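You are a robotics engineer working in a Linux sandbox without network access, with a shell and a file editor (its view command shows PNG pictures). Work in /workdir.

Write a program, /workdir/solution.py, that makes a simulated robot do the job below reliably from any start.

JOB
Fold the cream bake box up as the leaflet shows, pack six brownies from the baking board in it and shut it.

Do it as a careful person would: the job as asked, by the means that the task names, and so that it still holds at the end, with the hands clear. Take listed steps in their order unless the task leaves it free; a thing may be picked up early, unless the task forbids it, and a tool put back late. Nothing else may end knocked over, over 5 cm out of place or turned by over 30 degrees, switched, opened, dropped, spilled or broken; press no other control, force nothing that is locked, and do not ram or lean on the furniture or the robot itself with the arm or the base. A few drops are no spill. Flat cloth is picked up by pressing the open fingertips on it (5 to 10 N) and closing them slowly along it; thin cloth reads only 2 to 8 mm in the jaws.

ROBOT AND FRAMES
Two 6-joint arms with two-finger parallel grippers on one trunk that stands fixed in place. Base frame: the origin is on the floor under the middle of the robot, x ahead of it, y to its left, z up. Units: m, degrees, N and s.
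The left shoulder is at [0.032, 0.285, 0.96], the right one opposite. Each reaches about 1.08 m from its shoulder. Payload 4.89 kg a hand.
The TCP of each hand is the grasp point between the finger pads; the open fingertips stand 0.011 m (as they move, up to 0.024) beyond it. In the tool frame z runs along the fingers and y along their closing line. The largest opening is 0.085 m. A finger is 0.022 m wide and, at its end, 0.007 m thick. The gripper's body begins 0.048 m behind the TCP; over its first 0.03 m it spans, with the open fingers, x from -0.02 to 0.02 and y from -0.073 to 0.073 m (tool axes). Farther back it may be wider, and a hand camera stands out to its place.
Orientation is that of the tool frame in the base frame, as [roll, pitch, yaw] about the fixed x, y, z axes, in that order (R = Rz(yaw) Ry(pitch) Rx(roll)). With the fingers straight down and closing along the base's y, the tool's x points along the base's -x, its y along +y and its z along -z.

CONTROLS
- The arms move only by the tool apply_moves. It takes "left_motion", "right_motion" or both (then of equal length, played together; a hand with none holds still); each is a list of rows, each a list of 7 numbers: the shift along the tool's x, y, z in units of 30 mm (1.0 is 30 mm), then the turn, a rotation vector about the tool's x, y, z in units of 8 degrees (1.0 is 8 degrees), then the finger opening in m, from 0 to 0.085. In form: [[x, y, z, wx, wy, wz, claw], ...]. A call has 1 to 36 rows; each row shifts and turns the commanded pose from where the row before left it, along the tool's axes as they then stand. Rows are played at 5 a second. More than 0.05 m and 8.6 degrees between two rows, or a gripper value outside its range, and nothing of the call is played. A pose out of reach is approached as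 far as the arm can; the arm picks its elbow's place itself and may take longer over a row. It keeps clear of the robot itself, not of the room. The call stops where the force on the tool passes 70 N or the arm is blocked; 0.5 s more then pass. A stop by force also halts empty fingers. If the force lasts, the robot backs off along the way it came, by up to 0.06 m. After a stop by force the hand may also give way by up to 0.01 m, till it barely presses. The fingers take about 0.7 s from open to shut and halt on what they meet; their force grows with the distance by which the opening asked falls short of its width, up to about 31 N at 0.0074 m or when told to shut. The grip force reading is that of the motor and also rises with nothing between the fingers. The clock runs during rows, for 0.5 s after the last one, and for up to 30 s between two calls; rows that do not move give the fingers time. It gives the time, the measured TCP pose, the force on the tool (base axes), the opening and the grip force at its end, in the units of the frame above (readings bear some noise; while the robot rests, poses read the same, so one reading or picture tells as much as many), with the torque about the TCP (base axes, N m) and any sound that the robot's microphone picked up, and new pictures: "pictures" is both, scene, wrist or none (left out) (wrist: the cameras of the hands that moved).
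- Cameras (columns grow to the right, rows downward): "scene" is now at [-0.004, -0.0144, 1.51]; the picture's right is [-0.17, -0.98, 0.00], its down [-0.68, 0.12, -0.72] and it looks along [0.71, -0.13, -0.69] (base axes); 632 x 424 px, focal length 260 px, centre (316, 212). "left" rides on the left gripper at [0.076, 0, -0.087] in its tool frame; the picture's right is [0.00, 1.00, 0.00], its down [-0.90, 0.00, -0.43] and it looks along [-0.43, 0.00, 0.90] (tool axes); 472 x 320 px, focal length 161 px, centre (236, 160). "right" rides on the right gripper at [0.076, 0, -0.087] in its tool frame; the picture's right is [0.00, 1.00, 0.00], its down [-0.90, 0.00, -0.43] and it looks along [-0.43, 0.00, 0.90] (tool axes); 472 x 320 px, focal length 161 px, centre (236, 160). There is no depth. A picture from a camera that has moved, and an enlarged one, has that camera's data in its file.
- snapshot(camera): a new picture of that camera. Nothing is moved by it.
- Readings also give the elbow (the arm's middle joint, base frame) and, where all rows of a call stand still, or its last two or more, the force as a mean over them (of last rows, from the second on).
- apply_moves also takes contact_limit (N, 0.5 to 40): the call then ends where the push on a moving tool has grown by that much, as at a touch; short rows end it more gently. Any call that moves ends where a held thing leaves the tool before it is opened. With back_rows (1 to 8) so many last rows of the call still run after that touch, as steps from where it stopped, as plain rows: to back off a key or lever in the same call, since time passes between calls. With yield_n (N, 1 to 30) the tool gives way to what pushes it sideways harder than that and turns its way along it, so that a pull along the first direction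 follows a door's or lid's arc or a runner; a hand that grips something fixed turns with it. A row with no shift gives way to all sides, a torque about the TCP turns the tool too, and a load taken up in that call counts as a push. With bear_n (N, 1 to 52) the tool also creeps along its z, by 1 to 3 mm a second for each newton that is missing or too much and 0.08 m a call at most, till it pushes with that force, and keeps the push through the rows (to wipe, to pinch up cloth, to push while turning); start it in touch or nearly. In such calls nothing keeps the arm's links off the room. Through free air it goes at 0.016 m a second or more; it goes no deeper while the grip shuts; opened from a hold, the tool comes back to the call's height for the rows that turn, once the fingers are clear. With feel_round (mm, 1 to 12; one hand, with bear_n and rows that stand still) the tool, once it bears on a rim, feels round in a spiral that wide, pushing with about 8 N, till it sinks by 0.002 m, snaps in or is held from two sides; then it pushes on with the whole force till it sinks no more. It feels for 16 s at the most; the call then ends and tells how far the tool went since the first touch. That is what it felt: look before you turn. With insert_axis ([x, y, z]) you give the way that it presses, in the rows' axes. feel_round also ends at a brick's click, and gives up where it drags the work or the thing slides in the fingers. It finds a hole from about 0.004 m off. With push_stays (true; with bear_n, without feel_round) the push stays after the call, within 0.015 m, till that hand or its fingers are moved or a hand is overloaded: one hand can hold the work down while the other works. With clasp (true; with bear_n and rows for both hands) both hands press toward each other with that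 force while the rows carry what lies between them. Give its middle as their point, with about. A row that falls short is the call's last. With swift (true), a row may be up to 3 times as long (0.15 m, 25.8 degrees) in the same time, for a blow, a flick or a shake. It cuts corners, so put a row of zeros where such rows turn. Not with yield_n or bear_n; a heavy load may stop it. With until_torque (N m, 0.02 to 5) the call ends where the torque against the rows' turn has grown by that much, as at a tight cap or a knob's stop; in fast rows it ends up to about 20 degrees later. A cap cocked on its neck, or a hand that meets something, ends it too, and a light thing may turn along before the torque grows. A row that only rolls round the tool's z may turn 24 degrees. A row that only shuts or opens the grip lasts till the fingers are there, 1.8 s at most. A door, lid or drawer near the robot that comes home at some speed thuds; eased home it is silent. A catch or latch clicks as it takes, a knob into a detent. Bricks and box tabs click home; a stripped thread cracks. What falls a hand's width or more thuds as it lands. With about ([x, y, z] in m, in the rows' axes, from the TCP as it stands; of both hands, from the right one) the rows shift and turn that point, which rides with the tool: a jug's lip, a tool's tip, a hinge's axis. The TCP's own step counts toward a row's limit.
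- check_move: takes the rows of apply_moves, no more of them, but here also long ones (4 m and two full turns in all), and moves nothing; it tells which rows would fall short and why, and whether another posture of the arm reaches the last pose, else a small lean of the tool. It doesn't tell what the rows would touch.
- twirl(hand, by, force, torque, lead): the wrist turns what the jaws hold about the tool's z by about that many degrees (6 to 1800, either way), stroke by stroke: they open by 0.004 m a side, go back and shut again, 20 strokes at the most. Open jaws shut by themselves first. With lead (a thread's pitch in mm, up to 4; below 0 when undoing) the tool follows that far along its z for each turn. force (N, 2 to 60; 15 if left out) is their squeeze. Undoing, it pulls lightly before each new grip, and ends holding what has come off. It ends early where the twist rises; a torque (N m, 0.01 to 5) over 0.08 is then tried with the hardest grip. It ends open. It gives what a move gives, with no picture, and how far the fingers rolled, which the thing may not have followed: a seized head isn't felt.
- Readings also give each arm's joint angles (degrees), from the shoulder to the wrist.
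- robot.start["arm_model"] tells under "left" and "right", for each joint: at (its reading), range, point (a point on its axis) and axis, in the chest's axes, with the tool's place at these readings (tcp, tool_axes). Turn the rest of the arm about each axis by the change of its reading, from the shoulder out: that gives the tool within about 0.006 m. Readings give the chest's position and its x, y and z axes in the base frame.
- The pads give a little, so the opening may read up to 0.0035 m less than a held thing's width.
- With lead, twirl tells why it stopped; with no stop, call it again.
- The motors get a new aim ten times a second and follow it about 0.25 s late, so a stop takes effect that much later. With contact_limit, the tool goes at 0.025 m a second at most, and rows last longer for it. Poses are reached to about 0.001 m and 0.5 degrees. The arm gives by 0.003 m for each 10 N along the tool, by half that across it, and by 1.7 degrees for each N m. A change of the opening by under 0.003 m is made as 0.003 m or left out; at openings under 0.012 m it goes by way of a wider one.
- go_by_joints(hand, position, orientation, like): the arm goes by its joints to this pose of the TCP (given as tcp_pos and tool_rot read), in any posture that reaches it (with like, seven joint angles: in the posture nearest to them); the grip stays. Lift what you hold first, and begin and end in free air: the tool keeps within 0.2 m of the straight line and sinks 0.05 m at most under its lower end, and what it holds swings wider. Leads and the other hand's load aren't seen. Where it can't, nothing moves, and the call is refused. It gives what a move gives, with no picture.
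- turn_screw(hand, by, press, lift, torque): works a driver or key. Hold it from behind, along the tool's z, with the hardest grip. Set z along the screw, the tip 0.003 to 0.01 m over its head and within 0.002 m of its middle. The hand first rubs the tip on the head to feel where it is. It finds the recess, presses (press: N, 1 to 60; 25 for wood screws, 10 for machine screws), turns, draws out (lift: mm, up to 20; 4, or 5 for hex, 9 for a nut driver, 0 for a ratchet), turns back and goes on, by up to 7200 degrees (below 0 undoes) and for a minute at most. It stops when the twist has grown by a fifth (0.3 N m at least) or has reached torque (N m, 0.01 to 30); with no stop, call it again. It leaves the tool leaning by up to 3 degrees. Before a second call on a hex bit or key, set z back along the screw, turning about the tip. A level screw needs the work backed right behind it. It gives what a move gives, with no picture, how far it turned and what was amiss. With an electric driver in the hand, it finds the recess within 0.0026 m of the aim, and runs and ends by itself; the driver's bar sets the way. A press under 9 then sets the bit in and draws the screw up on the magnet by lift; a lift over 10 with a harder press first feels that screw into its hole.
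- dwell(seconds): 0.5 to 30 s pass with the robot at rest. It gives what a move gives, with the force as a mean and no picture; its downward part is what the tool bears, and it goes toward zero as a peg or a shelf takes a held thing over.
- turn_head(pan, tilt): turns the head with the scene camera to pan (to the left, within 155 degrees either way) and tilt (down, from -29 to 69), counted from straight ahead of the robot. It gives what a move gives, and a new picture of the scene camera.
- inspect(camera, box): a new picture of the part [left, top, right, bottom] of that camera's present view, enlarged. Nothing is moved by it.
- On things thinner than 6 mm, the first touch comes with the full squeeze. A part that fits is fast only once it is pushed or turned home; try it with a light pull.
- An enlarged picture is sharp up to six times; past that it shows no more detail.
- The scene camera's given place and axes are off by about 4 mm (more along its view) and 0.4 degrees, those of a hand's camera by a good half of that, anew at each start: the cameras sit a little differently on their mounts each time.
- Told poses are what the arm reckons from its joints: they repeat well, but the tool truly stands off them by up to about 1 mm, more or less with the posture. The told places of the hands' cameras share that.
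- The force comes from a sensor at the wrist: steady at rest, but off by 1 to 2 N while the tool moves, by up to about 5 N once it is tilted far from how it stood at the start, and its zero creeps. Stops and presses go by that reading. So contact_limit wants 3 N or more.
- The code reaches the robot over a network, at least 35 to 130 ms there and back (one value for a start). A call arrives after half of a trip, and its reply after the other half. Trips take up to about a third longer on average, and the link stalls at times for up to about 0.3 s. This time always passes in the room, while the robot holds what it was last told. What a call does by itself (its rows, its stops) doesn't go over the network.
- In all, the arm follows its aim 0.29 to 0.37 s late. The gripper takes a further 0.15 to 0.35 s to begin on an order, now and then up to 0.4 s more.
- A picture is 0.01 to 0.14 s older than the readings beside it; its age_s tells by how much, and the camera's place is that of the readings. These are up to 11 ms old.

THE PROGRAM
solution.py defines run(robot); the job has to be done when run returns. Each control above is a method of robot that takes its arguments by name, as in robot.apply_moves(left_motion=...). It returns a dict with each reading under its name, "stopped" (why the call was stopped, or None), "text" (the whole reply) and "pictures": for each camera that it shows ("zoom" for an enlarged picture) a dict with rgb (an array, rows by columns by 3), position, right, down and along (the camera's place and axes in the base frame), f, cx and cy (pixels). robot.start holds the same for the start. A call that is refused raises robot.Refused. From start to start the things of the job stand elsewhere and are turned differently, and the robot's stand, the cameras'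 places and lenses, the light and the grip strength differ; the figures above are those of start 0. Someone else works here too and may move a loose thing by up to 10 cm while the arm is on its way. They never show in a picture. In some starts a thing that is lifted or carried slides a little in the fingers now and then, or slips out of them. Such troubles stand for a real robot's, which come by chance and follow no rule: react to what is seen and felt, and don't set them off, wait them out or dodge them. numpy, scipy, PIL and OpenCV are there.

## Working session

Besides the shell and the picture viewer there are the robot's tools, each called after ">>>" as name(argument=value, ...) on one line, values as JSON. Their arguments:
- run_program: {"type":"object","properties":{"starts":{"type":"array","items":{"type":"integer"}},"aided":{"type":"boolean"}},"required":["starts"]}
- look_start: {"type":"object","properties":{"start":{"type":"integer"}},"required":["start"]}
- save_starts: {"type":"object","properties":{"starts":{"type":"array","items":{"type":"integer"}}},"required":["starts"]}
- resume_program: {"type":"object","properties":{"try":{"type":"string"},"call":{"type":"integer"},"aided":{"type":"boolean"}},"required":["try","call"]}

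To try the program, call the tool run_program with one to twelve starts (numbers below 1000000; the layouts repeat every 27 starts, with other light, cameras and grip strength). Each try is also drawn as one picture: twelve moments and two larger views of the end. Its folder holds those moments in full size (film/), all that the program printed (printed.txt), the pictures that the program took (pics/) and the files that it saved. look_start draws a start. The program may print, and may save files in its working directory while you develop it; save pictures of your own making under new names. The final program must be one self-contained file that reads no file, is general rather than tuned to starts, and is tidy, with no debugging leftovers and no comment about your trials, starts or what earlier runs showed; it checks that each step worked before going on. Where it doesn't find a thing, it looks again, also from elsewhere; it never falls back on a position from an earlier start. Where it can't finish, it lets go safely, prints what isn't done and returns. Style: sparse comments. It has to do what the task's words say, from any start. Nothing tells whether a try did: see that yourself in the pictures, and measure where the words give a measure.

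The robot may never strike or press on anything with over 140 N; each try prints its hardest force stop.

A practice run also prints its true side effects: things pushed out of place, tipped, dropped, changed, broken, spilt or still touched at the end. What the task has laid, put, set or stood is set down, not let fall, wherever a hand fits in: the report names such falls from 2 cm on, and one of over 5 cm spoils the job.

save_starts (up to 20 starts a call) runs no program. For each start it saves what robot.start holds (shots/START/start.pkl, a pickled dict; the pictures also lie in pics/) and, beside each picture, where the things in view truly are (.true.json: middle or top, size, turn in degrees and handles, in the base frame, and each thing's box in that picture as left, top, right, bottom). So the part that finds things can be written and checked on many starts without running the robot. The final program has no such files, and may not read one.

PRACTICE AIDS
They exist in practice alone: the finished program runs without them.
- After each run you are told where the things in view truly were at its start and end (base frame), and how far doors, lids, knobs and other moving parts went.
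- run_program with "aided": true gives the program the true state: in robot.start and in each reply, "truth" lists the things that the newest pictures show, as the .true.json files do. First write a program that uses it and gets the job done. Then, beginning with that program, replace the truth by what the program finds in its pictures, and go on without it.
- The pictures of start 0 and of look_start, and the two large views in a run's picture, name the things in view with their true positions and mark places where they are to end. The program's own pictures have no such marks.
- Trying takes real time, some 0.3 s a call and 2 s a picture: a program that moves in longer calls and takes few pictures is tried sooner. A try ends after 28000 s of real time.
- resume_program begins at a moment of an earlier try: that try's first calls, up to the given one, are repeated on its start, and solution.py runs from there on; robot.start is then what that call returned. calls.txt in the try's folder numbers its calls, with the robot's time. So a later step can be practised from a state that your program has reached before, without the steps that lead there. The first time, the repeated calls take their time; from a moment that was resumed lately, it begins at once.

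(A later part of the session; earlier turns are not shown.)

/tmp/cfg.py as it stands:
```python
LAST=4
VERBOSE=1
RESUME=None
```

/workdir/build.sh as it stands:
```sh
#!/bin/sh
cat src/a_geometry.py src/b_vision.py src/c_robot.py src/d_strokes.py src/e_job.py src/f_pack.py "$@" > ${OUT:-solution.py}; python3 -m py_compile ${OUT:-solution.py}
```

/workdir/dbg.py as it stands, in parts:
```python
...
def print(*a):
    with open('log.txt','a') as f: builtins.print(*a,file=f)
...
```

```bash
cd /workdir && cat src/f_pack.py; cat src/d_strokes.py
```

```text
    # ---- packing

    def in_box(self):
        return [at_frame(PACKED, self.frame.child(*place)) for place in self.packed]

    def note_packed(self, brownie):
        self.packed.append((*self.frame.local(frame_of(brownie).origin)[:2], brownie['yaw'] - self.box['yaw']))

    def find_strays(self, picture):
        """Note the missing brownies that this picture shows."""
        for brownie in self.in_box() + self.brownies:
            picture.strike_out(brownie)
        self.brownies += find_brownies(picture, self.table, self.floor_at)[:6 - len(self.brownies) - len(self.packed)]

    def shows(self, picture, brownie):
        """Whether the picture bears out a brownie in the box, as far as its top is in clear view."""
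        top = top_of(brownie)
        clear = (CARD.first_hit(self.box, picture.eye, top)[0] > 1) & (picture.read(1 - picture.grey, top) > 0.5)
        for other in self.in_box():
            clear &= np.isinf(BROWNIE.first_hit(other, picture.eye, top)[0]) | (other == brownie)
        return clear.sum() < 10 or picture.read(picture.brown, top[clear]).mean() > 0.5

    def measure_packed(self):
        """Take the places of the packed brownies anew from a close look."""
        for picture in self.from_above(self.frame.origin, 200):
            brownies, self.packed = self.in_box(), []
            for brownie in brownies:
                self.note_packed(fit_brownie(brownie, picture, 12) or brownie)

    def count_brownies(self):
        """Make sure of the brownies in the box and on the board, and look farther for any that are missing."""
        def missing():
            return len(self.brownies) + len(self.packed) < 6

        if self.blocked:
            self.blocked = False
            self.measure_packed()
        self.park()
        picture = self.eyes.zoom(self.frame.world([(x, y, 0) for x, y in rectangle(-90, 90, -90, 90)]), 90)
        self.packed = [place for place, brownie in zip(self.packed, self.in_box()) if self.shows(picture, brownie)]
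        self.find_goods()
        places = np.array([self.frame.origin, frame_of(self.board).origin])
        if missing():
            self.find_strays(self.beside_box(self.eyes.zoom(places, 260)))
        for place, height in zip(places[[0, 0, 1]], (200, 340, 340)):
            for picture in self.from_above(place, height) if missing() else []:
                self.find_strays(picture)

    def slots(self, across, others):
        """The next free place in each half of the box for a brownie that is held across this width."""
        box, length, slots = self.frame, 95 - across, []
        taken = np.vstack([*map(BROWNIE.points, others), box.world([(0, 200, 0)])])
        for s in (1, -1):
            later = max(0, 2 - sum(s * box.local(frame_of(state).origin)[0] > 0 for state in filter(inside, others)))
            places = ((y, box.child(s * (across / 2 + 6.5), y + length / 2, -90), room) for room in range(7, 1, -1)
                      for y in range(FLAP_ROOM, 83 - length - later * (43 + room)))
            slots += itertools.islice(((y, place) for y, place, room in places
                                       if gap_to(taken, at_frame(self.box, place), (length, across)) >= room), 1)
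        return [Frame(*place.origin[:2], TABLE + 3, place.yaw) for _, place in sorted(slots, key=lambda slot: slot[0])]

    def descent(self, take):
        return [self.raised(take + unit(take.p * (1, 1, 0)) * -60), take + 50 * UP]

    def ferry(self, start, end, lean, across, low=LOW):
        """The poses that carry a brownie: low over the table, higher only where the box's wall is near."""
        poses, swing = [], end.yaw - start.yaw
        for t in np.linspace(0, 1, 2 + int(max(np.linalg.norm(end.origin - start.origin) / 25, abs(swing) / 8))):
            x, y, _ = start.origin + (end.origin - start.origin) * t
            near = gap_to(vec(x, y, 0), self.box, (176, 186)) < 80
            spot = Frame(x, y, HIGH if near else low, start.yaw + swing * t)
            poses.append(brownie_grip(spot, lean, across - SQUEEZE))
        return poses

    def packing_way(self, brownie):
        """The hand, the grip's frames on the brownie and in the box, its lean and its width; or None."""
        others = [state for state in self.brownies + self.in_box() if state is not brownie]
        things = np.vstack([CARD.points(self.box), *map(BROWNIE.points, others)])
        for across, extra in ((52, 0), (43, 90)):
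            options = self.slots(across, others), (12, 0, 20, 27), (RIGHT, LEFT), (0, 180), (0, -180, 180)
            for slot, lean, hand, spin, flip in itertools.product(*options):
                end, lean = slot.child(0, 0, spin), lean * cos(spin)
                start = Frame(*frame_of(brownie).origin, end.yaw + wrap(brownie['yaw'] + extra - end.yaw, 180) + flip)
                take, put = brownie_grip(start, lean, across + 14), brownie_grip(end, lean, across + 4)
                if abs(start.yaw - end.yaw) < 200 and min(hand_gap(take, things), hand_gap(put, things)) > 0.5:
                    path = [*self.descent(take), take, *self.ferry(start, end, lean, across), put, self.raised(put)]
                    if self.hands.could(hand, path):
                        return hand, start, end, lean, across

    def hover_over(self, brownie):
        """Bring a hand over the brownie and look closely; returns the way to pack it."""
        for _ in range(3):
            way = self.packing_way(brownie)
            if not way:
                raise Trouble('there is no way to take a brownie into the box')
            hand, start, end, lean, across = way
            self.park(OTHER[hand])
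            _, hover = self.reach([(hand, self.descent(brownie_grip(start, lean, across + 14)))])
            self.hands.go({hand: hover})
            seen = fit_brownie(brownie, self.eyes.snap(hand), 15)
            if not seen:
                raise Trouble('the brownie is not where it was')
            shift, swing = distance(seen, brownie), wrap(seen['yaw'] - brownie['yaw'], 180)
            brownie.update(seen)
            if shift < 7 and abs(swing) < 12:
                return hand, Frame(*frame_of(seen).origin, start.yaw + swing), end, lean, across
        raise Trouble('the brownie does not stay in place')

    def lower(self, hand, spot, lean, across):
        """Lower the held brownie till it stands on the spot."""
        down = brownie_grip(spot, lean, across - SQUEEZE) + 1.5 * UP
        try:
            self.hands.go({hand: slow(10, [down])}, guard=4)
        except Trouble:
            if self.hands.pose(hand).p[2] > down.p[2] + 13:
                self.blocked = True
                raise Trouble('something is in the way of the brownie')

    def release(self, hand, across):
        self.hands.go({hand: [self.hands.aim[hand].opened(across + 4)] * 2})

    def draw_out(self, hand):
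        self.hands.go({hand: slow(15, [self.hands.aim[hand] + 62 * UP])})

    def put_back(self, hand, start, end, lean, across):
        """Take a brownie that is on its way to the box back to where it stood."""
        path = self.ferry(start, end, lean, across, HIGH)
        here = np.argmin([np.linalg.norm(pose.p[:2] - self.hands.aim[hand].p[:2]) for pose in path])
        with contextlib.suppress(Trouble):
            self.hands.go({hand: slow(30, [path[here], path[here], *path[here::-1]])})
            self.lower(hand, start, lean, across)
        self.release(hand, across)
        self.draw_out(hand)

    def straighten(self, hand, slot, across):
        """Look at the brownie between the open jaws; if it has slid in them, shift it to its slot."""
        brownie, picture = at_frame(PACKED, slot.child(0, 0, 90 * (across < 50))), self.eyes.snap(hand)
        if not self.shows(picture, brownie):
            return
        seen = settle_brownie(brownie, picture, {'x': 6, 'y': 6, 'yaw': 2})
        off = slot.local(frame_of(seen).origin)[0] if seen and seen['support'] > 0.55 else 0
        if abs(off) > 4:
            loose = self.hands.aim[hand]
            tight, shift = loose.opened(across - SQUEEZE), -off * slot.R[:, 0]
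            self.hands.go({hand: [tight, tight, *slow(3, [tight + shift]), loose + shift, loose + shift]})
        self.note_packed(brownie)

    def pack_one(self, brownie):
        hands = self.hands
        hand, start, end, lean, across = way = self.hover_over(brownie)
        take, path = brownie_grip(start, lean, across + 14), self.ferry(start, end, lean, across)
        hands.go({hand: [take + 28 * UP]})
        hands.go({hand: [take]}, guard=4)
        try:
            hands.grip_softly(hand, brownie_grip(start, lean, across - SQUEEZE))
            hands.go({hand: [*slow(12, path[:1]), *slow(30, path[1:]), *slow(8, [path[-1] + UP * -16])]})
            self.check_box()
            self.lower(hand, end, lean, across)
        except Trouble:
            self.put_back(*way)
            raise
        self.release(hand, across)
        self.straighten(hand, end, across)
        self.draw_out(hand)

    def pack(self):
        def all_packed():
            self.count_brownies()
            return len(self.packed) >= 6

        def rounds(brownie):
            return sum(distance(brownie, other) < 15 for other in failures) // 2

        def turn_of(brownie):
            return not inside(brownie), rounds(brownie), -np.hypot(brownie['x'], brownie['y'] + 420)

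        def step(_):
            for brownie in sorted(self.brownies, key=turn_of):
                if not (inside(brownie) and rounds(brownie)) and self.packing_way(brownie):
                    failures.append(brownie)
                    self.pack_one(brownie)
                    return failures.pop()
                if inside(brownie):
                    return self.note_packed(brownie)
            raise Trouble('no brownie that can be packed is to be seen')

        failures = []
        self.move_box(125, 90)
        self.repeat('packing', all_packed, step, 16)

    # ---- shutting

    def bend_back_wall(self, _):
        """Crease the back wall upright while the box is held down by a side wall."""
        def ways(hand):
            start = self.box['back'] + self.box['lid'] * 0.75 - 6
            return lambda box: self.lid_ways(box, [hand], 101, (55, 68), start)

        def rim(hand):
            return -86.5 * side_of(self.frame, self.table, hand), -45, 53

        hand = next((hand for hand in (RIGHT, LEFT) if any(self.teams(self.frame, ways(hand), rim(hand)))), RIGHT)
        self.fold(ways(hand), rim(hand), {'back': 45, 'lid': 3}, {'back': (10, 75), 'lid': (-10, 30)})
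        self.unpin()

    def tuck_wings(self, _):
        """Both hands press the wings in and draw the lid over by them, till they are inside the side walls."""
        strokes = {}
        for hand in HANDS:
            stroke = wing_stroke(self.frame, side_of(self.frame, self.table, hand), self.box['back'], self.box['lid'],
                                 min(self.box[wing] for wing in WINGS))
            _, strokes[hand] = self.reach([(hand, stroke)])
        self.check_box()
        self.expect({'back': 90, 'lid': 60, **dict.fromkeys(WINGS, 88)}, LID_RANGES)
        self.hands.go(strokes)
        self.park()
        self.look()

    def press_lid(self, _):
        """One hand pushes the lid down while the other steers its flap in behind the front wall."""
        def steer_ways(hand):
            s = side_of(self.frame, self.table, hand)
            return [(hand, way) for lean in (0.3, 0.15)
                    for way in either_way(steer_stroke(self.frame, s, lean), -self.table.R[:, 0])]

        def push_ways():
            for hand in (RIGHT, LEFT):
                if any(self.could(*way) for way in steer_ways(OTHER[hand])):
                    stroke = push_stroke(self.frame, side_of(self.frame, self.table, hand), min(self.box['lid'], 70))
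                    yield from ((hand, way) for way in either_way(stroke, -self.table.R[:, 0]))

        pusher, (touch, first, *lower) = self.approach(push_ways())
        self.hands.go({pusher: [touch, first]})
        self.hands.pressing = {pusher: first}
        guide, steer = self.reach(steer_ways(OTHER[pusher]))
        self.hands.go({guide: steer[:3]})
        self.hands.go({guide: steer[3:5], pusher: lower[:2]})
        self.hands.pressing = {pusher: lower[1]}
        self.hands.go({guide: steer[5:]})
        self.hands.pressing = {}
        self.expect({'back': 90, 'lid': 91, 'flap': 90}, {'back': (80, 95), 'lid': (50, 95)}, (0, -130, 50))
        self.hands.go({pusher: lower[2:-1]}, guard=15)
        self.hands.go({pusher: lower[-1:] * 25})
        self.lid_home = self.hands.pose(pusher).p[2] - lower[-1].p[2] < 11
        self.hands.go({pusher: slow(8, [lower[-1] + 30 * UP])})
        self.park()
        self.robot.dwell(seconds=5)
        self.look()

    def shut(self):
        def tucked():
            return self.box['back'] > 80 and min(self.box[wing] for wing in WINGS) > 68

        def home():
            return self.lid_home and self.box['back'] + self.box['lid'] > 172

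        self.repeat('bending the back wall', lambda: self.box['back'] > 33, self.bend_back_wall)
        self.repeat('tucking the wings in', tucked, self.tuck_wings)
        self.repeat('shutting the lid', home, self.press_lid)


def run(robot):
    job = Job(robot)
    steps = [('find the blank and the brownies', job.survey), ('fold the sides up', job.fold_sides),
             ('fold the ears in', job.fold_ears), ('roll the front wall', job.fold_front),
             ('lock the front wall', job.seat_front), ("fold the lid's flap and wings", job.fold_lid_flaps),
             ('raise the lid', job.raise_lid), ('pack the brownies', job.pack), ('shut the box', job.shut)]
    for k, (name, step) in enumerate(steps):
        try:
            step()
        except (Trouble, robot.Refused) as trouble:
            print(f'Stopped: {trouble}. Not done: {", ".join(name for name, _ in steps[k:])}.')
            with contextlib.suppress(Trouble, robot.Refused):
                job.let_go()
            return
    print('The box is folded, packed with six brownies and shut.')
# ---------------------------------------------------------------- strokes
# A stroke is a list of poses for one hand, laid out in the box's frame. Its first pose is in free air.
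# Card springs back to about half of its fold, so every crease is bent far past its final angle.

def leaning(toward, tilt):
    return axes(-(toward * sin(tilt) + UP * cos(tilt)), np.cross(UP, toward))


def slanted(out, rise):
    """The tool that points in from the side `out`, `rise` degrees above level, and its upper face's normal."""
    normal = UP * cos(rise) - out * sin(rise)
    return axes(-(out * cos(rise) + UP * sin(rise)), normal), normal


def press_stroke(box, at, toward, tilt, gap, depth):
    """Hover, nearly touch, press down on the card with both fingertips."""
    R = leaning(toward, tilt)
    hover, near, pressed = (box.tool(at + UP * (z + 11 * sin(tilt)), R, gap) for z in (72, 6, -depth))
    return [hover, near, *slow(9, [pressed])]


def crease_stroke(box, hinge, out, length, top, rows, rise=42, start=-10):
    """Shut fingers slide under an overhanging panel, lift it and bend it over to `top`."""
    R, normal = slanted(out, rise)

    def at(angle, back=0):
        along, under = out * cos(angle) + UP * sin(angle), out * sin(angle) - UP * cos(angle)
        if angle <= rise:
            tip = length * along + 14 * R[:, 2] - 7 * normal
        else:
            tip = (length - 14) * along - 6 * np.clip(3 * cos(angle - rise), -1, 1) * normal
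        return box.tool(vec(*hinge, 1.5) + tip + 1.5 * under - back * R[:, 2], R)

    bend = [at(start), *map(at, span(start, top, 9)), *[at(top)] * rows]
    return [at(start, 40), *slow(14, bend), *slow(25, [*map(at, span(top, top / 3, 14)), at(top / 3, 35)])]


def lift_stroke(box, hinge, out, side, rise, edge, radius, top, rows, rest):
    """Shut fingers come from the side under an overhanging panel and swing it up to `top`."""
    R, _ = slanted(side, rise)
    finger = np.array([R @ (x, y * (7 + t / 6), -t) for x in (-11, 11) for y in (-1, 1) for t in range(0, 40, 2)])
    finger = finger[finger @ side <= 16]

    def at(angle):
        along, under = out * cos(angle) + UP * sin(angle), out * sin(angle) - UP * cos(angle)
        touch = vec(*hinge, 1.5) + side * (edge - 16) + along * radius + 1.5 * under
        return box.tool(touch - under * (finger @ under).min(), R)

    low, step, away = -np.degrees(7 / radius) - 2, min(12, np.degrees(18 / radius)), box.R @ side * 70
    swing = [at(low), *map(at, span(low, top, step)), *[at(top)] * rows, *map(at, span(top, rest - 10, step))]
    return [at(low) + away, *slow(18, swing), at(rest - 10) + away]


def ear_stroke(box, s, t):
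    """The open jaws sweep an ear in, then squeeze it against its side wall, which they leave upright."""
    def at(depth, along, height=20, gap=50, angle=88):
        up, inward = vec(s * cos(angle), 0, sin(angle)), vec(-s * sin(angle), 0, cos(angle))
        tip = vec(s * 86.5, t * (88.1 + along), 1.5) + inward * depth + up * height
        return box.tool(tip, axes(-up, inward), gap)

    sweep = [at(33 * sin(a) - 1.5 * cos(a) - 11 * np.clip((100 - a) / 20, 0, 1) - 25, 33 * cos(a) + 1.5 * sin(a) + 11)
             for a in span(-30, 125, 14)]
    squeeze = [at(2, -24), *[at(2, -24, 20, 10, 93)] * 5, at(4, -24, 65, 13, 93)]
    return [at(-72, 40, 70), *slow(14, [at(-72, 40), *sweep, *squeeze])]


def front_line(angle):
    return vec(0, -cos(angle), sin(angle))


def twist_stroke(box, front, lean):
    """Loose jaws over the inner wall twist a crease into the wall's top."""
    def at(wall, angle, gap, beyond):
        tip = vec(0, -91.5, 1.5) + 51 * front_line(wall) + (beyond + 11 * abs(sin(lean))) * front_line(angle)
        return box.tool(tip, axes(X * sin(lean) - front_line(angle) * cos(lean), -front_line(angle + 90)), gap)

    take = [(front, front, 60, 20), *[(front, front, 8, 20)] * 3, (44, 44, 8, 20), (44, 44, 8, -2)]
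    twist = [(42, 60, 8, -2), (39, 75, 8, -1), (36, 90, 8, 1), (32, 105, 8, 3), (29, 120, 8, 3),
             *[(26, 133, 8, 3)] * 17]
    leave = [(30, 115, 8, 5), (35, 98, 30, 8), (35, 98, 50, 20), (35, 98, 50, 75)]
    return [at(front, front, 60, 72), *(pose for pace, part in ((14, take), (10, twist), (14, leave))
                                        for pose in slow(pace, [at(*values) for values in part]))]


def roll_stroke(box, lean):
    """One finger backs the front wall while the other rolls the inner wall over the ears and down."""
    def at(front, top, inner, rise, radius, gap=None, back=0):
        along, normal, total = vec(0, cos(rise), -sin(rise)), vec(0, sin(rise), cos(rise)), front + top + inner
        crease = vec(0, -91.5, 1.5) + 51 * front_line(front) + 7 * front_line(front + top)
        touch = crease + radius * front_line(total) + 1.5 * front_line(total - 90)
        touch -= normal * 7 * np.clip((rise + 100 - total) / 20, 0, 1)
        gap = gap or max((touch[1] + 93) / sin(rise), normal @ (touch - (0, -93, 53)))
        tip = touch - normal * gap / 2 - along * (back + 11 * abs(sin(lean)))
        return box.tool(tip, axes(along * cos(lean) + X * sin(lean), -normal), gap)

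    roll = [(25, 52, 2, 52, 24, 48), (40, 58, 2, 52, 24, 48), (55, 64, 3, 52, 24, 48), (68, 70, 4, 52, 24, 46),
            (80, 76, 5, 54, 24, 44), (90, 84, 8, 56, 26), (90, 92, 13, 62, 29), *[(90, 98, 22, 68, 33)] * 3,
            (90, 98, 37, 78, 38), *[(90, 98, 52, 90, 43)] * 3, (90, 94, 62, 97, 43)]
    squeeze = [*[(90, 92, 66, 98, 43)] * 2, *[(90, 82, 86, 100, 41)] * 3, *[(90, 74, 102, 100, 39)] * 3,
               *[(90, 70, 110, 100, 38)] * 2, *[(90, 70, 110, 100, 38, 21)] * 2, *[(90, 70, 110, 100, 50, 21)] * 6,
               *[(90, 84, 96, 90, 47)] * 4]
    shut = [at(*values).opened(0) for values in squeeze]
    release = [shut[-1].opened(gap) for gap in (12, 12, 18, 30)]
    work = [*(at(*values) for values in roll), *shut, *release]
    return [at(*roll[0], 15), *slow(8, work), *slow(20, [release[-1] + 75 * UP])]


def seat_stroke(box, toward, tilt):
    """Shut fingertips press the rolled wall down till its tabs click into the slots."""
    hover, near, pressed = (box.tool((0, -87.5, z + 11 * sin(tilt)), leaning(toward, tilt)) for z in (85, 64, 38))
    return [hover, near, *slow(4, [pressed] * 5), *slow(12, [hover])]


def squeeze_stroke(box, along, lean):
    """The jaws squeeze the rolled wall flat at its foot and draw it down."""
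    def at(height, gap):
        return box.tool((along, -87.5, height + 11 * abs(sin(lean))), axes(X * sin(lean) - UP * cos(lean), Y), gap)

    return [at(85, 44), at(15, 44), *slow(3, [*[at(15, 0)] * 2, *[at(5, 0)] * 5, at(12, 0), at(12, 40)]), at(85, 40)]


def carry_stroke(frames, s, lean):
    """The jaws pinch a side wall and slide the box through these frames."""
    def at(box, gap, height=23):
        return box.tool((s * 86.5, 15, 1.5 + height + 11 * abs(sin(lean))), axes(-UP, X) @ turn(Y, lean), gap)

    first, last = frames[0], frames[-1]
    return [at(first, 36, 85), at(first, 36), *slow(25, [at(box, 0) for box in frames]), at(last, 30), at(last, 30, 85)]


def brownie_grip(spot, lean, gap):
    """The jaws across a brownie that stands at spot, closing along the spot's y."""
    return spot.tool((8 * sin(lean), 0, 9 + 10 * abs(sin(lean))), turn(Y, -lean) @ DOWN, gap)


def lid_point(back, lid, along):
    return vec(0, 91.5 + 51.2 * cos(back) + along * cos(back + lid), 1.5 + 51.2 * sin(back) + along * sin(back + lid))


def wing_stroke(box, s, back, lid, wing):
    """Upright shut fingers push a wing in by its edge, then their tips draw the lid over by it."""
    def at(back, lid, out, depth=29, tilt=25):
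        R = axes(-vec(s * sin(tilt), 0, cos(tilt)), -s * Y)
        inside = vec(0, -sin(back + lid), cos(back + lid))
        return box.tool(lid_point(back, lid, 122) + inside * depth + s * X * (83.6 + out) + 11 * R[:, 0], R)

    def edge(angle, away=0):
        return at(back, lid, 42 * cos(angle) + away, 42 * sin(angle) - 13, 25 * np.clip((angle - 70) / 20, 0, 1))

    press = [*map(edge, span(wing - 8, 80, 8)), at(back, lid, -3)]
    swing = [at(angle, lid + (angle - back) / 8, -3) for angle in span(back, 90, 5)]
    swing += [at(90, angle, -3) for angle in span(lid + (90 - back) / 8, 66, 6)]
    leave = [at(90, 66, away) + away / 2 * UP for away in (3, 6, 12, 40)]
    return [edge(wing, 20), *slow(6, press), *slow(12, swing), *slow(10, leave)]


def poke(box, point, normal, along):
    """Shut fingers that point along `along` and just touch the plane through point."""
    R = axes(along, UP)
    return box.tool(point + normal * (11 * abs(R[:, 0] @ normal) + 7 * abs(R[:, 1] @ normal)), R)


def push_stroke(box, s, lid):
    """Shut fingertips push the lid down from this angle till it is home."""
    def at(angle, away=0):
        outside = vec(0, cos(angle), sin(angle))
        point = lid_point(90, angle, 135) + outside * (1.5 + away) + s * 15 * X
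        return poke(box, point, outside, -vec(s * 0.55, 0.35, 0.75))

    return [at(lid, 30), *slow(8, map(at, (lid - 4, 73, 76, 79, 83, 87, 91, 94)))]


def steer_stroke(box, s, lean):
    """Shut fingertips just above the front wall bend the lid's flap inward while it comes down."""
    def at(lid, flap, away=0):
        hinge, angle = lid_point(90, lid, 172.8), lid + flap
        outside, along = vec(0, cos(angle), sin(angle)), vec(0, -sin(angle), cos(angle))
        point = hinge + along * (66 - hinge[2]) / along[2] + outside * (1.5 + away) + s * 30 * X
        return poke(box, point, outside, -vec(s * 0.67, -lean, 0.67))

    near, clear, aside = at(73, 85, 8), at(79, 108, 18), box.R @ vec(s * 90, 0, 25)
    return [near + aside, near, *slow(6, [at(lid, 108) for lid in (73, 73, 76, 79)]), *slow(12, [clear, clear + aside])]
```

```bash
cd /workdir && ls runs | tail -30; cat dev.sh; cat runs/057_start113/printed.txt; sed -n 140,175p runs/057_start113/calls.txt | cut -c1-260
```

```text
056_start110
057_start112
057_start113
057_start114
057_start115
057_start116
057_start117
057_start118
057_start119
057_start120
057_start121
057_start122
057_start123
058_start120
059_start105
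059_start106
059_start108
059_start119
059_start120
059_start122
060_start105
060_start108
060_start120
061_start108
062_start105
062_start108
062_start120
063_start113
063_start119
063_start17
#!/bin/bash
# dev.sh LAST [run_dir stage]  -> solution.py with the development layer
R=None; [ -n "$2" ] && R=$(grep "^{'k': $3," $(find runs/$2 -name states.txt) | tail -1)
printf "LAST=$1\nVERBOSE=${V:-1}\nRESUME=%s\n" "$R" > /tmp/cfg.py; echo "$X" >> /tmp/cfg.py
sh build.sh dbg.py /tmp/cfg.py; [ -n "$2" ] && echo "$R" | cut -c1-30; true
rolling the front wall: stopped in row 36 (left hand): the force on the tool passed its limit at 70 N (the readings are from after the stop); the commanded pose is now the measured one; trying again
Stopped: the box is not to be seen. Not done: roll the front wall, lock the front wall, fold the lid's flap and wings, raise the lid, pack the brownies, shut the box.
140 257.8 s apply_moves
141 257.9 s inspect
142 258.3 s check_move
143 258.4 s check_move
144 263.6 s apply_moves
145 271.5 s apply_moves
146 276.0 s apply_moves
147 280.2 s apply_moves
148 280.2 s inspect
149 281.3 s check_move
150 281.4 s check_move
151 286.1 s apply_moves
152 294.0 s apply_moves
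153 296.6 s apply_moves
154 299.2 s apply_moves
155 302.5 s apply_moves
156 307.3 s apply_moves
157 308.4 s apply_moves
158 308.4 s check_move
159 314.4 s apply_moves
160 314.5 s snapshot
161 319.4 s apply_moves
162 319.5 s inspect
163 324.2 s apply_moves
164 324.3 s inspect
165 328.8 s apply_moves
166 328.9 s inspect
167 333.8 s apply_moves
168 333.8 s check_move
169 338.3 s apply_moves
170 338.4 s snapshot
171 342.6 s apply_moves
172 342.7 s inspect
173 350.4 s apply_moves
174 351.5 s apply_moves
```

```bash
cd /workdir && tail -25 runs/063_start119/pin.txt | cut -c1-220; echo; tail -25 runs/063_start17/pin.txt | cut -c1-220; echo; tail -25 runs/063_start113/pin.txt | cut -c1-220
```

```text
89 l 153.4 23 33.3 [-3.3, 2.3, 33.1] [ 2.6  2.3 14.3] 46.4 7.9 ['fold_sides', 'fold_side']  []
90 l 157.5 17 33.6 [-3.5, 2.4, 33.3] [ 2.7  2.2 14.3] 46.4 8.0 ['fold_sides', 'fold_side', 'park']  []
104 r 180.7 11 27.5 [-3.9, -3.9, 26.9] [ 2.3 -0.4 14.7] 46.0 6.0 ['fold_ears', 'reach']  []
105 r 187.7 28 26.1 [-2.3, -2.9, 25.8] [ 2.4 -0.1 14.8] 45.6 5.2 ['fold_ears']  []
106 r 191.2 10 26.3 [-2.4, -0.6, 26.2] [ 2.4 -0.1 14.9] 45.2 5.2 ['fold_ears', 'park']  []
110 r 195.1 9 25.7 [-1.9, -0.7, 25.6] [ 2.5 -0.1 14.9] 45.2 5.2 ['fold_ears', 'reach']  []
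111 r 201.4 28 26.3 [-1.9, -1.0, 26.2] [ 2.5  0.  14.9] 45.2 4.7 ['fold_ears']  []
112 r 203.9 9 26.2 [-2.2, -2.5, 26.0] [ 2.6  0.  14.9] 45.2 5.2 ['fold_ears', 'park']  []
126 l 228.4 20 36.8 [-4.9, -1.1, 36.5] [-0.5 -0.6 14.4] 46.7 8.2 ['fold_ears', 'reach']  []
127 l 235.6 28 36.2 [-4.2, -1.1, 35.9] [-0.2 -0.4 14.4] 46.7 8.6 ['fold_ears']  []
128 l 241.0 19 36.1 [-3.4, 0.7, 35.9] [-0.2 -0.4 14.5] 46.7 8.3 ['fold_ears', 'park']  []
132 l 247.7 19 36.1 [-3.6, 0.9, 35.9] [-0.2 -0.4 14.4] 46.7 8.0 ['fold_ears', 'reach']  []
133 l 253.9 28 35.5 [-3.0, 0.4, 35.4] [-0.1 -0.4 14.4] 46.7 8.4 ['fold_ears']  []
134 l 259.3 19 35.5 [-3.1, 0.4, 35.4] [-0.1 -0.4 14.4] 46.7 8.2 ['fold_ears', 'park']  []
138 l 265.5 21 35.5 [-2.9, 0.5, 35.4] [-0.1 -0.4 14.4] 46.7 8.4 ['fold_front', 'reach']  []
139 l 270.2 20 36.4 [-4.1, 1.8, 36.1] [-0.2 -0.1 14.4] 46.7 8.7 ['fold_front']  []
140 l 274.7 19 35.4 [-3.9, 1.0, 35.2] [-0.1 -0.1 14.4] 46.7 8.3 ['fold_front', 'park']  []
144 l 282.1 22 35.8 [-3.3, 1.0, 35.6] [-0.  -0.2 14.4] 46.7 8.7 ['fold_front', 'reach']  []
145 l 290.0 36 35.3 [-3.1, 0.6, 35.2] [-0.  -0.2 14.4] 46.7 8.8 ['fold_front']  []
146 l 294.7 20 35.2 [-2.8, 0.6, 35.1] [ 0.1 -0.1 14.4] 46.7 8.3 ['fold_front']  []
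147 l 300.3 20 35.5 [-2.7, 0.5, 35.4] [ 0.1 -0.1 14.4] 46.7 8.5 ['fold_front', 'park']  []
155 l 308.2 23 35.6 [-2.5, 0.4, 35.5] [ 0.2 -0.1 14.4] 46.7 8.6 ['fold_front', 'reach']  []
156 l 315.1 36 6.2 [-1.5, 1.4, 5.8] [ 0.8 -0.1 15.5] 43.7 0.4 ['fold_front'] stopped in row 31 (right hand): the held thing left the tool []
157 l 323.2 36 37.3 [-3.9, -1.1, 37.1] [ 2.1  0.  14.2] 46.7 8.9 ['fold_front']  []
158 l 327.9 20 37.4 [-4.1, -0.3, 37.2] [ 2.1  0.1 14.2] 46.7 9.0 ['fold_front', 'park']  []

92 l 154.8 16 38.8 [-3.9, 1.8, 38.6] [ 4.4  2.3 14.7] 46.1 9.2 ['fold_sides', 'fold_side', 'park']  []
106 r 177.4 13 25.0 [-3.4, -1.4, 24.7] [ 1.2  0.5 14.2] 45.4 5.0 ['fold_ears', 'reach']  []
107 r 183.7 28 24.8 [-2.8, -0.9, 24.6] [ 1.3  0.6 14.2] 45.4 4.8 ['fold_ears']  []
108 r 186.7 11 25.3 [-3.0, -1.0, 25.1] [ 1.3  0.6 14.2] 45.4 5.1 ['fold_ears', 'park']  []
112 r 190.6 10 25.1 [-3.7, -0.3, 24.8] [ 1.3  0.7 14.2] 45.4 5.1 ['fold_ears', 'reach']  []
113 r 196.8 28 24.4 [-2.6, -0.1, 24.3] [ 1.4  0.7 14.2] 45.4 4.6 ['fold_ears']  []
114 r 199.5 10 25.3 [-3.2, -2.1, 25.0] [ 1.5  0.8 14.2] 45.4 5.2 ['fold_ears', 'park']  []
128 l 223.2 19 36.0 [-6.0, -1.0, 35.5] [ 1.8  0.5 14.9] 46.1 9.2 ['fold_ears', 'reach']  []
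129 l 230.2 28 35.4 [-5.2, -1.3, 35.0] [ 2.1  0.6 14.9] 45.4 8.7 ['fold_ears']  []
130 l 235.3 18 35.5 [-4.7, -1.2, 35.2] [ 2.3  0.6 14.9] 45.4 7.9 ['fold_ears', 'park']  []
134 l 241.4 17 35.4 [-4.3, -1.0, 35.1] [ 2.5  0.8 14.6] 45.4 7.6 ['fold_ears', 'reach']  []
135 l 247.6 28 34.5 [-3.9, -1.2, 34.3] [ 2.6  0.8 14.6] 45.4 7.6 ['fold_ears']  []
136 l 252.5 17 34.8 [-3.9, -1.4, 34.6] [ 2.6  0.8 14.6] 45.4 7.2 ['fold_ears', 'park']  []
140 l 259.1 19 34.9 [-3.7, -1.3, 34.7] [ 2.7  0.8 14.6] 45.4 7.5 ['fold_front', 'reach']  []
141 l 263.7 20 35.6 [-4.9, 1.0, 35.2] [ 2.5  1.1 14.6] 45.4 7.6 ['fold_front']  []
142 l 268.6 17 35.2 [-4.3, -0.5, 34.9] [ 2.6  1.1 14.6] 45.4 8.5 ['fold_front', 'park']  []
146 l 274.8 21 35.3 [-4.5, -1.6, 35.0] [ 2.7  1.  14.6] 45.4 7.4 ['fold_front', 'reach']  []
147 l 282.7 36 34.5 [-3.8, -0.9, 34.3] [ 2.8  1.  14.6] 45.4 8.1 ['fold_front']  []
148 l 288.1 20 34.3 [-3.7, -1.2, 34.1] [ 2.9  0.9 14.6] 45.4 8.3 ['fold_front']  []
149 l 292.6 19 34.3 [-3.1, -0.4, 34.2] [ 3.   0.9 14.6] 45.4 8.4 ['fold_front', 'park']  []
153 l 299.1 22 34.8 [-3.3, -1.3, 34.6] [ 3.   0.7 14.7] 46.1 8.3 ['fold_front', 'reach']  []
154 l 306.0 36 4.5 [-1.8, 0.2, 4.1] [ 4.4  1.1 15.7] 43.5 0.9 ['fold_front'] stopped in row 30 (right hand): the held thing left the tool []
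155 l 314.4 36 34.0 [0.0, 1.0, 34.0] [ 2.6  0.7 14.6] 46.4 10.3 ['fold_front']  []
156 l 315.2 1 33.5 [0.1, 0.7, 33.5] [ 2.5  0.7 14.6] 46.4 10.3 ['fold_front']  []
157 l 319.7 19 34.0 [-0.9, 2.1, 33.9] [ 2.5  0.6 14.6] 46.4 9.8 ['fold_front', 'park']  []

90 l 149.8 14 33.7 [-4.0, 2.3, 33.4] [ 2.4  1.2 14.6] 46.0 8.1 ['fold_sides', 'fold_side', 'park']  []
104 r 171.4 13 31.7 [-3.8, -0.4, 31.5] [ 1.3 -0.2 14.8] 45.6 5.9 ['fold_ears', 'reach']  []
105 r 178.5 28 31.1 [-3.2, -0.1, 30.9] [ 1.5 -0.  14.8] 45.6 6.3 ['fold_ears']  []
106 r 181.6 12 30.9 [-2.4, -0.9, 30.8] [ 1.5 -0.  14.8] 45.6 6.3 ['fold_ears', 'park']  []
110 r 186.1 12 30.9 [-2.5, 0.6, 30.8] [ 1.5  0.1 14.8] 45.6 6.8 ['fold_ears', 'reach']  []
111 r 192.4 28 30.4 [-2.2, 0.3, 30.3] [ 1.6  0.2 14.8] 45.6 6.8 ['fold_ears']  []
112 r 195.5 12 31.1 [-2.5, -0.3, 31.0] [ 1.6  0.2 14.8] 45.6 6.6 ['fold_ears', 'park']  []
126 l 218.5 17 35.9 [-7.3, 0.1, 35.1] [-0.7  0.2 14.8] 45.6 9.8 ['fold_ears', 'reach']  []
127 l 224.8 28 35.2 [-6.2, -0.6, 34.6] [-0.4  0.2 14.8] 45.6 9.2 ['fold_ears']  []
128 l 229.6 16 35.1 [-5.1, -0.3, 34.7] [-0.2  0.2 14.9] 45.2 8.4 ['fold_ears', 'park']  []
132 l 235.4 16 34.5 [-4.6, -0.5, 34.2] [-0.   0.2 15.1] 45.2 7.9 ['fold_ears', 'reach']  []
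133 l 241.8 28 34.6 [-4.3, -0.1, 34.3] [ 0.2  0.2 15.1] 45.2 7.4 ['fold_ears']  []
134 l 246.6 16 35.2 [-5.1, -0.6, 34.8] [ 0.3  0.2 15.1] 45.2 7.7 ['fold_ears', 'park']  []
138 l 252.9 18 35.0 [-4.3, -0.6, 34.7] [ 0.5  0.2 15.1] 45.2 7.5 ['fold_front', 'reach']  []
139 l 257.6 20 35.0 [-4.7, 0.4, 34.7] [ 0.4  0.4 15.1] 45.2 7.8 ['fold_front']  []
140 l 261.6 16 34.7 [-5.1, -0.3, 34.3] [ 0.7  0.5 15. ] 45.2 7.4 ['fold_front', 'park']  []
144 l 267.6 19 35.5 [-4.6, -1.1, 35.2] [ 0.8  0.5 15. ] 45.2 7.4 ['fold_front', 'reach']  []
145 l 275.4 36 34.6 [-4.3, -0.7, 34.3] [ 0.9  0.4 15. ] 45.2 7.7 ['fold_front']  []
146 l 280.1 20 34.2 [-4.0, -0.8, 34.0] [ 1.1  0.4 15. ] 45.2 8.4 ['fold_front']  []
147 l 284.4 17 34.4 [-3.8, -0.4, 34.2] [ 0.8  0.4 15. ] 45.2 8.5 ['fold_front', 'park']  []
151 l 290.4 20 34.3 [-3.8, -1.0, 34.1] [ 0.9  0.4 14.9] 45.2 7.8 ['fold_front', 'reach']  []
152 l 297.4 36 2.7 [-0.8, 0.8, 2.4] [ 1.8  0.6 15.7] 43.5 0.3 ['fold_front'] stopped in row 30 (right hand): the held thing left the tool []
153 l 305.9 36 34.4 [-2.5, -0.7, 34.3] [ 2.2  0.3 14.6] 45.6 8.6 ['fold_front']  []
154 l 306.8 1 34.5 [-2.3, -0.5, 34.4] [ 2.2  0.3 14.6] 45.6 8.2 ['fold_front']  []
155 l 310.9 17 35.3 [-3.4, 0.3, 35.1] [ 2.2  0.3 14.6] 45.6 8.9 ['fold_front', 'park']  []
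```

```bash
cd /workdir && ls runs/057_start113 runs/057_start113/film runs/057_start113/pics | head -90; cat dbg.py | head -150; cat runs/057_start119/printed.txt
```

```text
runs/057_start113:
calls.txt
film
film.png
pics
printed.txt
solution.py

runs/057_start113/film:
00_0s.png
01_16s.png
02_34s.png
03_55s.png
04_87s.png
05_99s.png
06_128s.png
07_153s.png
08_201s.png
09_249s.png
10_314s.png
11_352s.png

runs/057_start113/pics:
000_left.json
000_left.png
000_right.json
000_right.png
000_scene.json
000_scene.png
002_scene.json
002_scene.png
003_zoom.json
003_zoom.png
006_left.json
006_left.png
010_left.json
010_left.png
013_left.json
013_left.png
018_right.json
018_right.png
022_right.json
022_right.png
025_right.json
025_right.png
028_zoom.json
028_zoom.png
029_zoom.json
029_zoom.png
030_scene.json
030_scene.png
031_zoom.json
031_zoom.png
033_scene.json
033_scene.png
034_zoom.json
034_zoom.png
040_zoom.json
040_zoom.png
045_zoom.json
045_zoom.png
051_zoom.json
051_zoom.png
054_zoom.json
054_zoom.png
063_zoom.json
063_zoom.png
070_scene.json
070_scene.png
071_zoom.json
071_zoom.png
083_zoom.json
083_zoom.png
090_zoom.json
090_zoom.png
097_zoom.json
097_zoom.png
101_zoom.json
101_zoom.png
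110_zoom.json
110_zoom.png
119_zoom.json
119_zoom.png
123_zoom.json
123_zoom.png
129_zoom.json
129_zoom.png
136_zoom.json
136_zoom.png
145_zoom.json


# ======== development layer
import builtins,time,traceback
np.set_printoptions(legacy='1.25')
np.set_printoptions(suppress=True,precision=1,linewidth=200)
T0=time.time()
def print(*a):
    with open('log.txt','a') as f: builtins.print(*a,file=f)
NAMES={'front wall':'front','wall top':'top','inner wall':'inner','back wall':'back','lid':'lid','lid flap':'flap'}
for w,s_ in(('left',-1),('right',1)): NAMES.update({f'{w} side':('side',s_),f'{w} lid wing':('wing',s_),f'{w} back ear':('ear',s_,1),f'{w} front ear':('ear',s_,-1)})
def short(h): return h if isinstance(h,str) else h[0][0]+'LR'[h[1]>0]+('' if len(h)<3 else 'fb'[h[2]>0])
def true_state(truth):
    T={t['name'][15:]:t for t in truth or [] if t['name'].startswith('cream')}
    out={NAMES[k]:t['now'] for k,t in T.items() if 'now' in t}
    M={'left side':(-86.5,0),'right side':(86.5,0),'back wall':(0,91.5),'front wall':(0,-91.5)}
    if abs(out.get('back',9))<1:
        M['lid']=(0,142.7)
        if abs(out.get('lid',9))<1: M.update({'lid flap':(0,315.3),'left lid wing':(-82.1,229.5),'right lid wing':(82.1,229.5)})
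    a=[M[k] for k in M if k in T]; b=[T[k]['pivot'][:2] for k in M if k in T]
    if '' in T: a.append((0,0)); b.append(T['']['centre'][:2])
    if len(a)>1:
        a=np.array(a)@[1,1j]; b=np.array(b)@[1000,1000j]
        w=np.sum((b-b.mean())*np.conj(a-a.mean())); w/=abs(w); o=b.mean()-w*a.mean()
        out.update(x=o.real,y=o.imag,yaw=np.degrees(np.angle(w)))
    return out
class Spy:
    def __init__(s,robot): s._r=robot; s.start=dict(robot.start); s.Refused=robot.Refused; s.n=RESUME['n'] if RESUME else 0; s.truth=None; s.t=0; s.last=None
    def __getattr__(s,name):
        def call(**k):
            s.n+=1; r=getattr(s._r,name)(**k)
            if name=='apply_moves' and s.truth and not any(f.name in('view','from_above') for f in traceback.extract_stack()): s.truth=None
            if r.get('truth') is not None and r.get('pictures'): s.truth=list({t['name'] if t['name']!='brownie' else str(np.round(t['centre'],2)):t for t in (s.truth or [])+r['truth']}.values())
            if r.get('pictures'): s.last=list(r['pictures'].values())[0]
            s.t=r.get('time_s',s.t)
            if name=='check_move':
                if 'every row' not in r['text']: print(f'   #{s.n} check',' '.join(r['text'].split())[:170])
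            elif name=='apply_moves':
                extra=[l for l in r['text'].split('\n') if not l.startswith(('time_s','left_','right_','chest','head','left joints','right joints','stops so far'))]
                extra=[l for l in extra if not l.startswith('hardest press')]
                if any('arm' in l for l in extra): extra.append(str({h[0]:r[h+'_joint angles'] for h in HANDS}))
                if extra: print(f'   #{s.n} !',' | '.join(extra).replace('; the commanded pose is now the measured one','').replace('the held thing left the tool','left')[:330])
                F={h[0]:np.round(r[h+'_wrist_force']).astype(int).tolist() for h in HANDS if h+'_motion' in k and np.linalg.norm(r[h+'_wrist_force'])>6 and h not in JOB.hands.pressing}
                for h in JOB.hands.pressing:
                    with open('pin.txt','a') as f: builtins.print(s.n,h[0],r['time_s'],len(k.get(h+'_motion',[])),np.round(np.linalg.norm(r[h+'_wrist_force']),1),r[h+'_wrist_force'],(JOB.hands.pose(h).p*0+vec(*r[h+'_tcp_pos'])*1000-JOB.hands.pressing[h].p).round(1),round(r[h+'_finger_gap']*1000,1),r[h+'_grasp_force'],[f.name for f in traceback.extract_stack() if f.name.startswith(('fold_','raise','bend','press','park','reach','pin'))],(r['stopped'] or '')[:60],[l for l in r['text'].split('\n') if l.startswith('hardest')],file=f)
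                if F and VERBOSE: print(f'   #{s.n} force',F)
                if TRACE and min(r[h+'_tcp_pos'][2] for h in HANDS if h+'_motion' in k and h not in JOB.hands.pressing or h+'_motion' in k and len(k)==1)<TRACE_Z and len(list(k.values())[0])>min(2,TRACE_ROWS-1) and TRACE_IF(): s.peek(r,k)
            return r
        return call
    def peek(s,r,k):
        T={}; ims=[]
        for cam in TRACE_CAMS:
            s.n+=1
            if cam=='scene':
                px=JOB.eyes.wide.project(JOB.frame.world((0,TRACE_AT,50))); q=s._r.inspect(camera='scene',box=[int(v) for v in(*np.maximum(px-(66,50),0),*np.minimum(px+(66,50),(632,424)))])
            else: q=s._r.snapshot(camera=next(h for h in HANDS if h+'_motion' in k and (h not in JOB.hands.pressing or len(k)==1)) if cam=='hand' else cam)
            T.update(true_state(q.get('truth'))); im=list(q['pictures'].values())[0]['rgb']
            cv2.imwrite(f'peek_{s.n:03d}.jpg',cv2.putText(cv2.resize(im[:,:,::-1],(400,300)),str(s.n),(5,20),0,.6,(0,255,255),2))
        print(f'    peek#{s.n}',' '.join(f"{short(h)}={v:.1f}" for h,v in T.items() if h in (*TRACE,'x','y','yaw')),{h[0]:(JOB.frame.local(vec(*r[h+'_tcp_pos'])*1000).round().astype(int).tolist(),np.round(r[h+'_wrist_force']@JOB.frame.R).astype(int).tolist(),round(r[h+'_finger_gap']*1000)) for h in HANDS if h+'_motion' in k})
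TRACE_IN=None
_rep=Job.repeat
TRIES=None
def repeat(j,what,done,step,tries=5): return _rep(j,what,done,step,TRIES or tries)
Job.repeat=repeat
def TRACE_IF(): return not TRACE_IN or any(f.name in TRACE_IN for f in traceback.extract_stack()) and not any(f.name in('reach','park','pin','unpin','carry') for f in traceback.extract_stack())
_go=Hands.go
def go(h,paths,guard=None):
    global ROWS
    ROWS=TRACE_ROWS if TRACE and TRACE_IF() else 36
    try: return _go(h,paths,guard)
    finally: ROWS=36
Hands.go=go; TRACE_ROWS=8
TRACE=None; TRACE_Z=1.0; TRACE_CAMS=['scene']; TRACE_AT=50
def compare(state,support):
    t=true_state(JOB.robot.truth); o=''
    if 'x' in t:
        e=frame_of({**t,'z':TABLE}).local(frame_of(state).origin); o=f"e=({e[0]:.1f},{e[1]:.1f},{wrap(state['yaw']-t['yaw']):.1f})"
    o+=f' sup={support:.2f}'
    for h in CARD.hinges:
        if h in JOB.loose or abs(t.get(h,state[h])-state[h])>4: o+=f" {short(h)}={state[h]:.0f}"+(f"/{t[h]:.0f}" if h in t else '')
    return o
_find=Job.find_box
def find_box(j,pictures,reach):
    guess=dict(j.box); former=dict(j.former); t0=time.process_time()
    state,support=_find(j,pictures,reach)
    who=traceback.extract_stack()[-2].name
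    text=compare(state,support)
    if who=='box_in_place': text=' '.join(text.split()[:2])+f' d={apart(state,guess):.1f}'
    print(f'  #{j.robot.n} t={j.robot.t:.0f} {"here" if who=="box_in_place" else who}{reach or ""}',text)
    DUMP.append(dict(n=j.robot.n,guess=guess,guesses=[guess]+[{**guess,**former}]*bool(former),loose=list(j.loose),unknown=dict(j.unknown),state=dict(state),truth=true_state(j.robot.truth),
        mounts={k:v.copy() for k,v in j.eyes.mounts.items()},pics=[(p.n,p.camera,p.solids) for p in pictures],reach=reach))
    return state,support
Job.find_box=find_box
_pic=Eyes.picture
def picture(e,data,camera):
    p=_pic(e,data,camera); p.n=e.robot.n; p.camera=camera; p.solids=[x.astype(np.float32) for h in HANDS for x in e.hands.solids(h)]; return p
Eyes.picture=picture
_blank=Job.find_blank
def find_blank(j,mounts,pictures=()):
    ok=_blank(j,mounts,pictures); print(f'  #{j.robot.n} blank',ok,compare(j.box,0)[:22],*(m for m,_ in mounts)); return ok
Job.find_blank=find_blank
DUMP=[]
_fb=fit_brownie
def fit_brownie(guess,picture,reach): return _told(_fb(guess,picture,reach),guess)
_sb=settle_brownie
def settle_brownie(guess,picture,slack): return _told(_sb(guess,picture,slack),guess)
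def _told(o,guess):
    who=traceback.extract_stack()[-3].name
    if who in('hover_over','pack_one','straighten'):
        t=[b for b in JOB.robot.truth or [] if b['name']=='brownie']; t=min(t,key=lambda b:np.hypot(b['centre'][0]*1000-guess['x'],b['centre'][1]*1000-guess['y'])) if t else None
        print(f'  #{JOB.robot.n} {who}',o and f"d=({o['x']-guess['x']:.1f},{o['y']-guess['y']:.1f},{wrap(o['yaw']-guess['yaw'],180):.0f}) sup={o['support']:.2f}",t and berr(o or guess,t))
        if not o or SAVE: cv2.imwrite(f'fb_{JOB.robot.n:03d}.png',JOB.robot.last['rgb'][:,:,::-1])
    return o
SAVE=False; LETGO=True
def berr(o,t): return f"err=({o['x']-t['centre'][0]*1000:.1f},{o['y']-t['centre'][1]*1000:.1f},z{o['z']+11.3-t['centre'][2]*1000:.0f},{wrap(o['yaw']-t['yaw'],180):.0f})"
_fp=Job.count_brownies
def find_packed(j):
    _fp(j); L=lambda p:'(%.0f,%.0f)'%tuple(j.frame.local(p)[:2])
    t=[vec(*b['centre'])*1000 for b in j.robot.truth or [] if b['name']=='brownie']
    print(f'  #{j.robot.n} t={j.robot.t:.0f} out={len(j.brownies)} in',' '.join('(%.0f,%.0f)%.0f'%(x,y,wrap(a+90,180)) for x,y,a in j.packed),'true',' '.join(L(p)+(f'z{p[2]:.0f}' if p[2]>757 else '') for p in t if np.abs(j.frame.local(p)[:2]).max()<100))
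Job.count_brownies=find_packed
_sh=Job.shows
def shows(j,picture,b):
    top=top_of(b); clear=(CARD.first_hit(j.box,picture.eye,top)[0]>1)&(picture.read(1-picture.grey,top)>.5)
    for o in j.in_box(): clear&=np.isinf(BROWNIE.first_hit(o,picture.eye,top)[0])|(o==b)
    v=picture.read(picture.brown,top[clear]).mean() if clear.any() else -1; r=_sh(j,picture,b)
    with open('shows.txt','a') as f: builtins.print(picture.camera,j.robot.n,clear.sum(),round(float(v),2),file=f)
    if not r or v<.6: print(f'  #{j.robot.n} shows {picture.camera} n={clear.sum()} v={v:.2f}'); cv2.imwrite(f'fb_{JOB.robot.n:03d}.png',JOB.robot.last['rgb'][:,:,::-1])
    return r
Job.shows=shows
_draw=Hands.go
def go2(h,paths,guard=None):
    r=_draw(h,paths,guard)
    if traceback.extract_stack()[-2].name=='press_lid' and max(map(len,paths.values()))>25:
        hand=next(iter(paths)); print(f'  #{h.robot.n} home short={h.pose(hand).p[2]-h.aim[hand].p[2]:.1f} F={h.force(hand)}')
    return r
Hands.go=go2
def snapshot_state(j,k):
    r=lambda d:{a:round(float(b),2) for a,b in d.items()}
    return dict(k=k,n=j.robot.n,box=r(j.box),loose=list(j.loose),table=[*j.table.origin.tolist(),float(j.table.yaw)],board=r(j.board),brownies=[r(b) for b in j.brownies],
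        mounts={a:b.tolist() for a,b in j.eyes.mounts.items()},clicks=j.hands.clicks,rest={h:q.tolist() for h,q in j.hands.rest_joints.items()},model=j.robot.start['arm_model'],
        gaps={h:j.hands.aim[h].gap for h in HANDS},
        pressing={h:(q.p.tolist(),q.R.tolist(),q.gap,q.pace,j.pinned_at) for h,q in j.hands.pressing.items()},extra={a:getattr(j,a) for a in('packed','stand') if hasattr(j,a)})
def run(robot):
    global JOB
    import pickle
    robot=Spy(robot)
    if RESUME:
        robot.start['arm_model']=RESUME['model']
        if 'left_tcp_pos' not in robot.start: robot.start.update(robot.dwell(seconds=.5))
folding an ear: stopped in row 27 (right hand): the force on the tool passed its limit at 70 N (the readings are from after the stop); the commanded pose is now the measured one; trying again
packing: the brownie has slipped out of the fingers; trying again
packing: the brownie has slipped out of the fingers; trying again
packing: the brownie has slipped out of the fingers; trying again
The box is folded, packed with six brownies and shut.
```

```bash
cd /workdir && sed -n 150,200p dbg.py; cat > solution.py <<'E'
import numpy as np, cv2
def run(robot):
    print(robot.start['text'])
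    r=robot.snapshot(camera='scene')
    for c in('left','right'): robot.snapshot(camera=c)
    r=robot.inspect(camera='scene',box=[100,80,400,330])
    for t in r.get('truth',[]):
        if t['name'].startswith('cream'): print(t['name'],t.get('now'),t.get('centre'))
E
```

```text
        if 'left_tcp_pos' not in robot.start: robot.start.update(robot.dwell(seconds=.5))
    j=JOB=Job(robot); first=0
    if RESUME:
        R=RESUME; j.box=R['box']; j.loose=set(R['loose']); j.table=Frame(*R['table']); j.board=R['board']; j.brownies=R['brownies']; j.hands.clicks=R['clicks']; first=R['k']
        j.hands.rest_joints={h:np.array(q) for h,q in R['rest'].items()}
        for a,b in R['mounts'].items(): j.eyes.mounts[a][:]=b
        for h in HANDS: j.hands.aim[h].gap=R['gaps'][h]
        for h,(p,RR,g,pace,at) in R.get('pressing',{}).items(): j.hands.pressing[h]=j.hands.aim[h]=Pose(p,np.array(RR),g,pace); j.pinned_at=at if isinstance(at,tuple) else tuple(j.frame.local(at).round())
        j.packed=[tuple(p) if not isinstance(p,dict) else (*j.frame.local(frame_of(p).origin)[:2],p['yaw']-j.box['yaw']) for p in R.get('extra',{}).get('packed',[])]
        j.eyes.snap('scene'); j.stand=R.get('extra',{}).get('stand',{2:(15,-90),3:(15,-90),4:(15,-90),5:(150,0),6:(245,90),7:(245,90),8:(125,90)}.get(first))
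    steps='survey fold_sides fold_ears fold_front seat_front fold_lid_flaps raise_lid pack shut'.split()
    for k,name in list(enumerate(steps))[first:LAST]:
        if k:
            with open('states.txt','a') as f: builtins.print(repr(snapshot_state(j,k)),file=f)
        print(f'== {k} {name} #{robot.n} t={robot.t:.0f} real={time.time()-T0:.0f}')
        try: getattr(j,name)()
        except Exception as e:
            print('STOP',name,repr(e))
            if not isinstance(e,Trouble): print(traceback.format_exc()[-900:])
            elif LETGO: j.let_go()
            break
        if len(j.brownies)+len(j.packed)!=6 and k<7: print('  brownies?',len(j.brownies))
        if k==0: print('  table',j.table.origin,round(j.table.yaw,1),j.frame.origin,len(j.brownies))
    else:
        if LAST and LAST<9:
            with open('states.txt','a') as f: builtins.print(repr(snapshot_state(j,LAST)),file=f)
    pickle.dump(DUMP,open('dump.pkl','wb'))
    print(f'== end #{robot.n} t={robot.t:.0f} real={time.time()-T0:.0f}')
```

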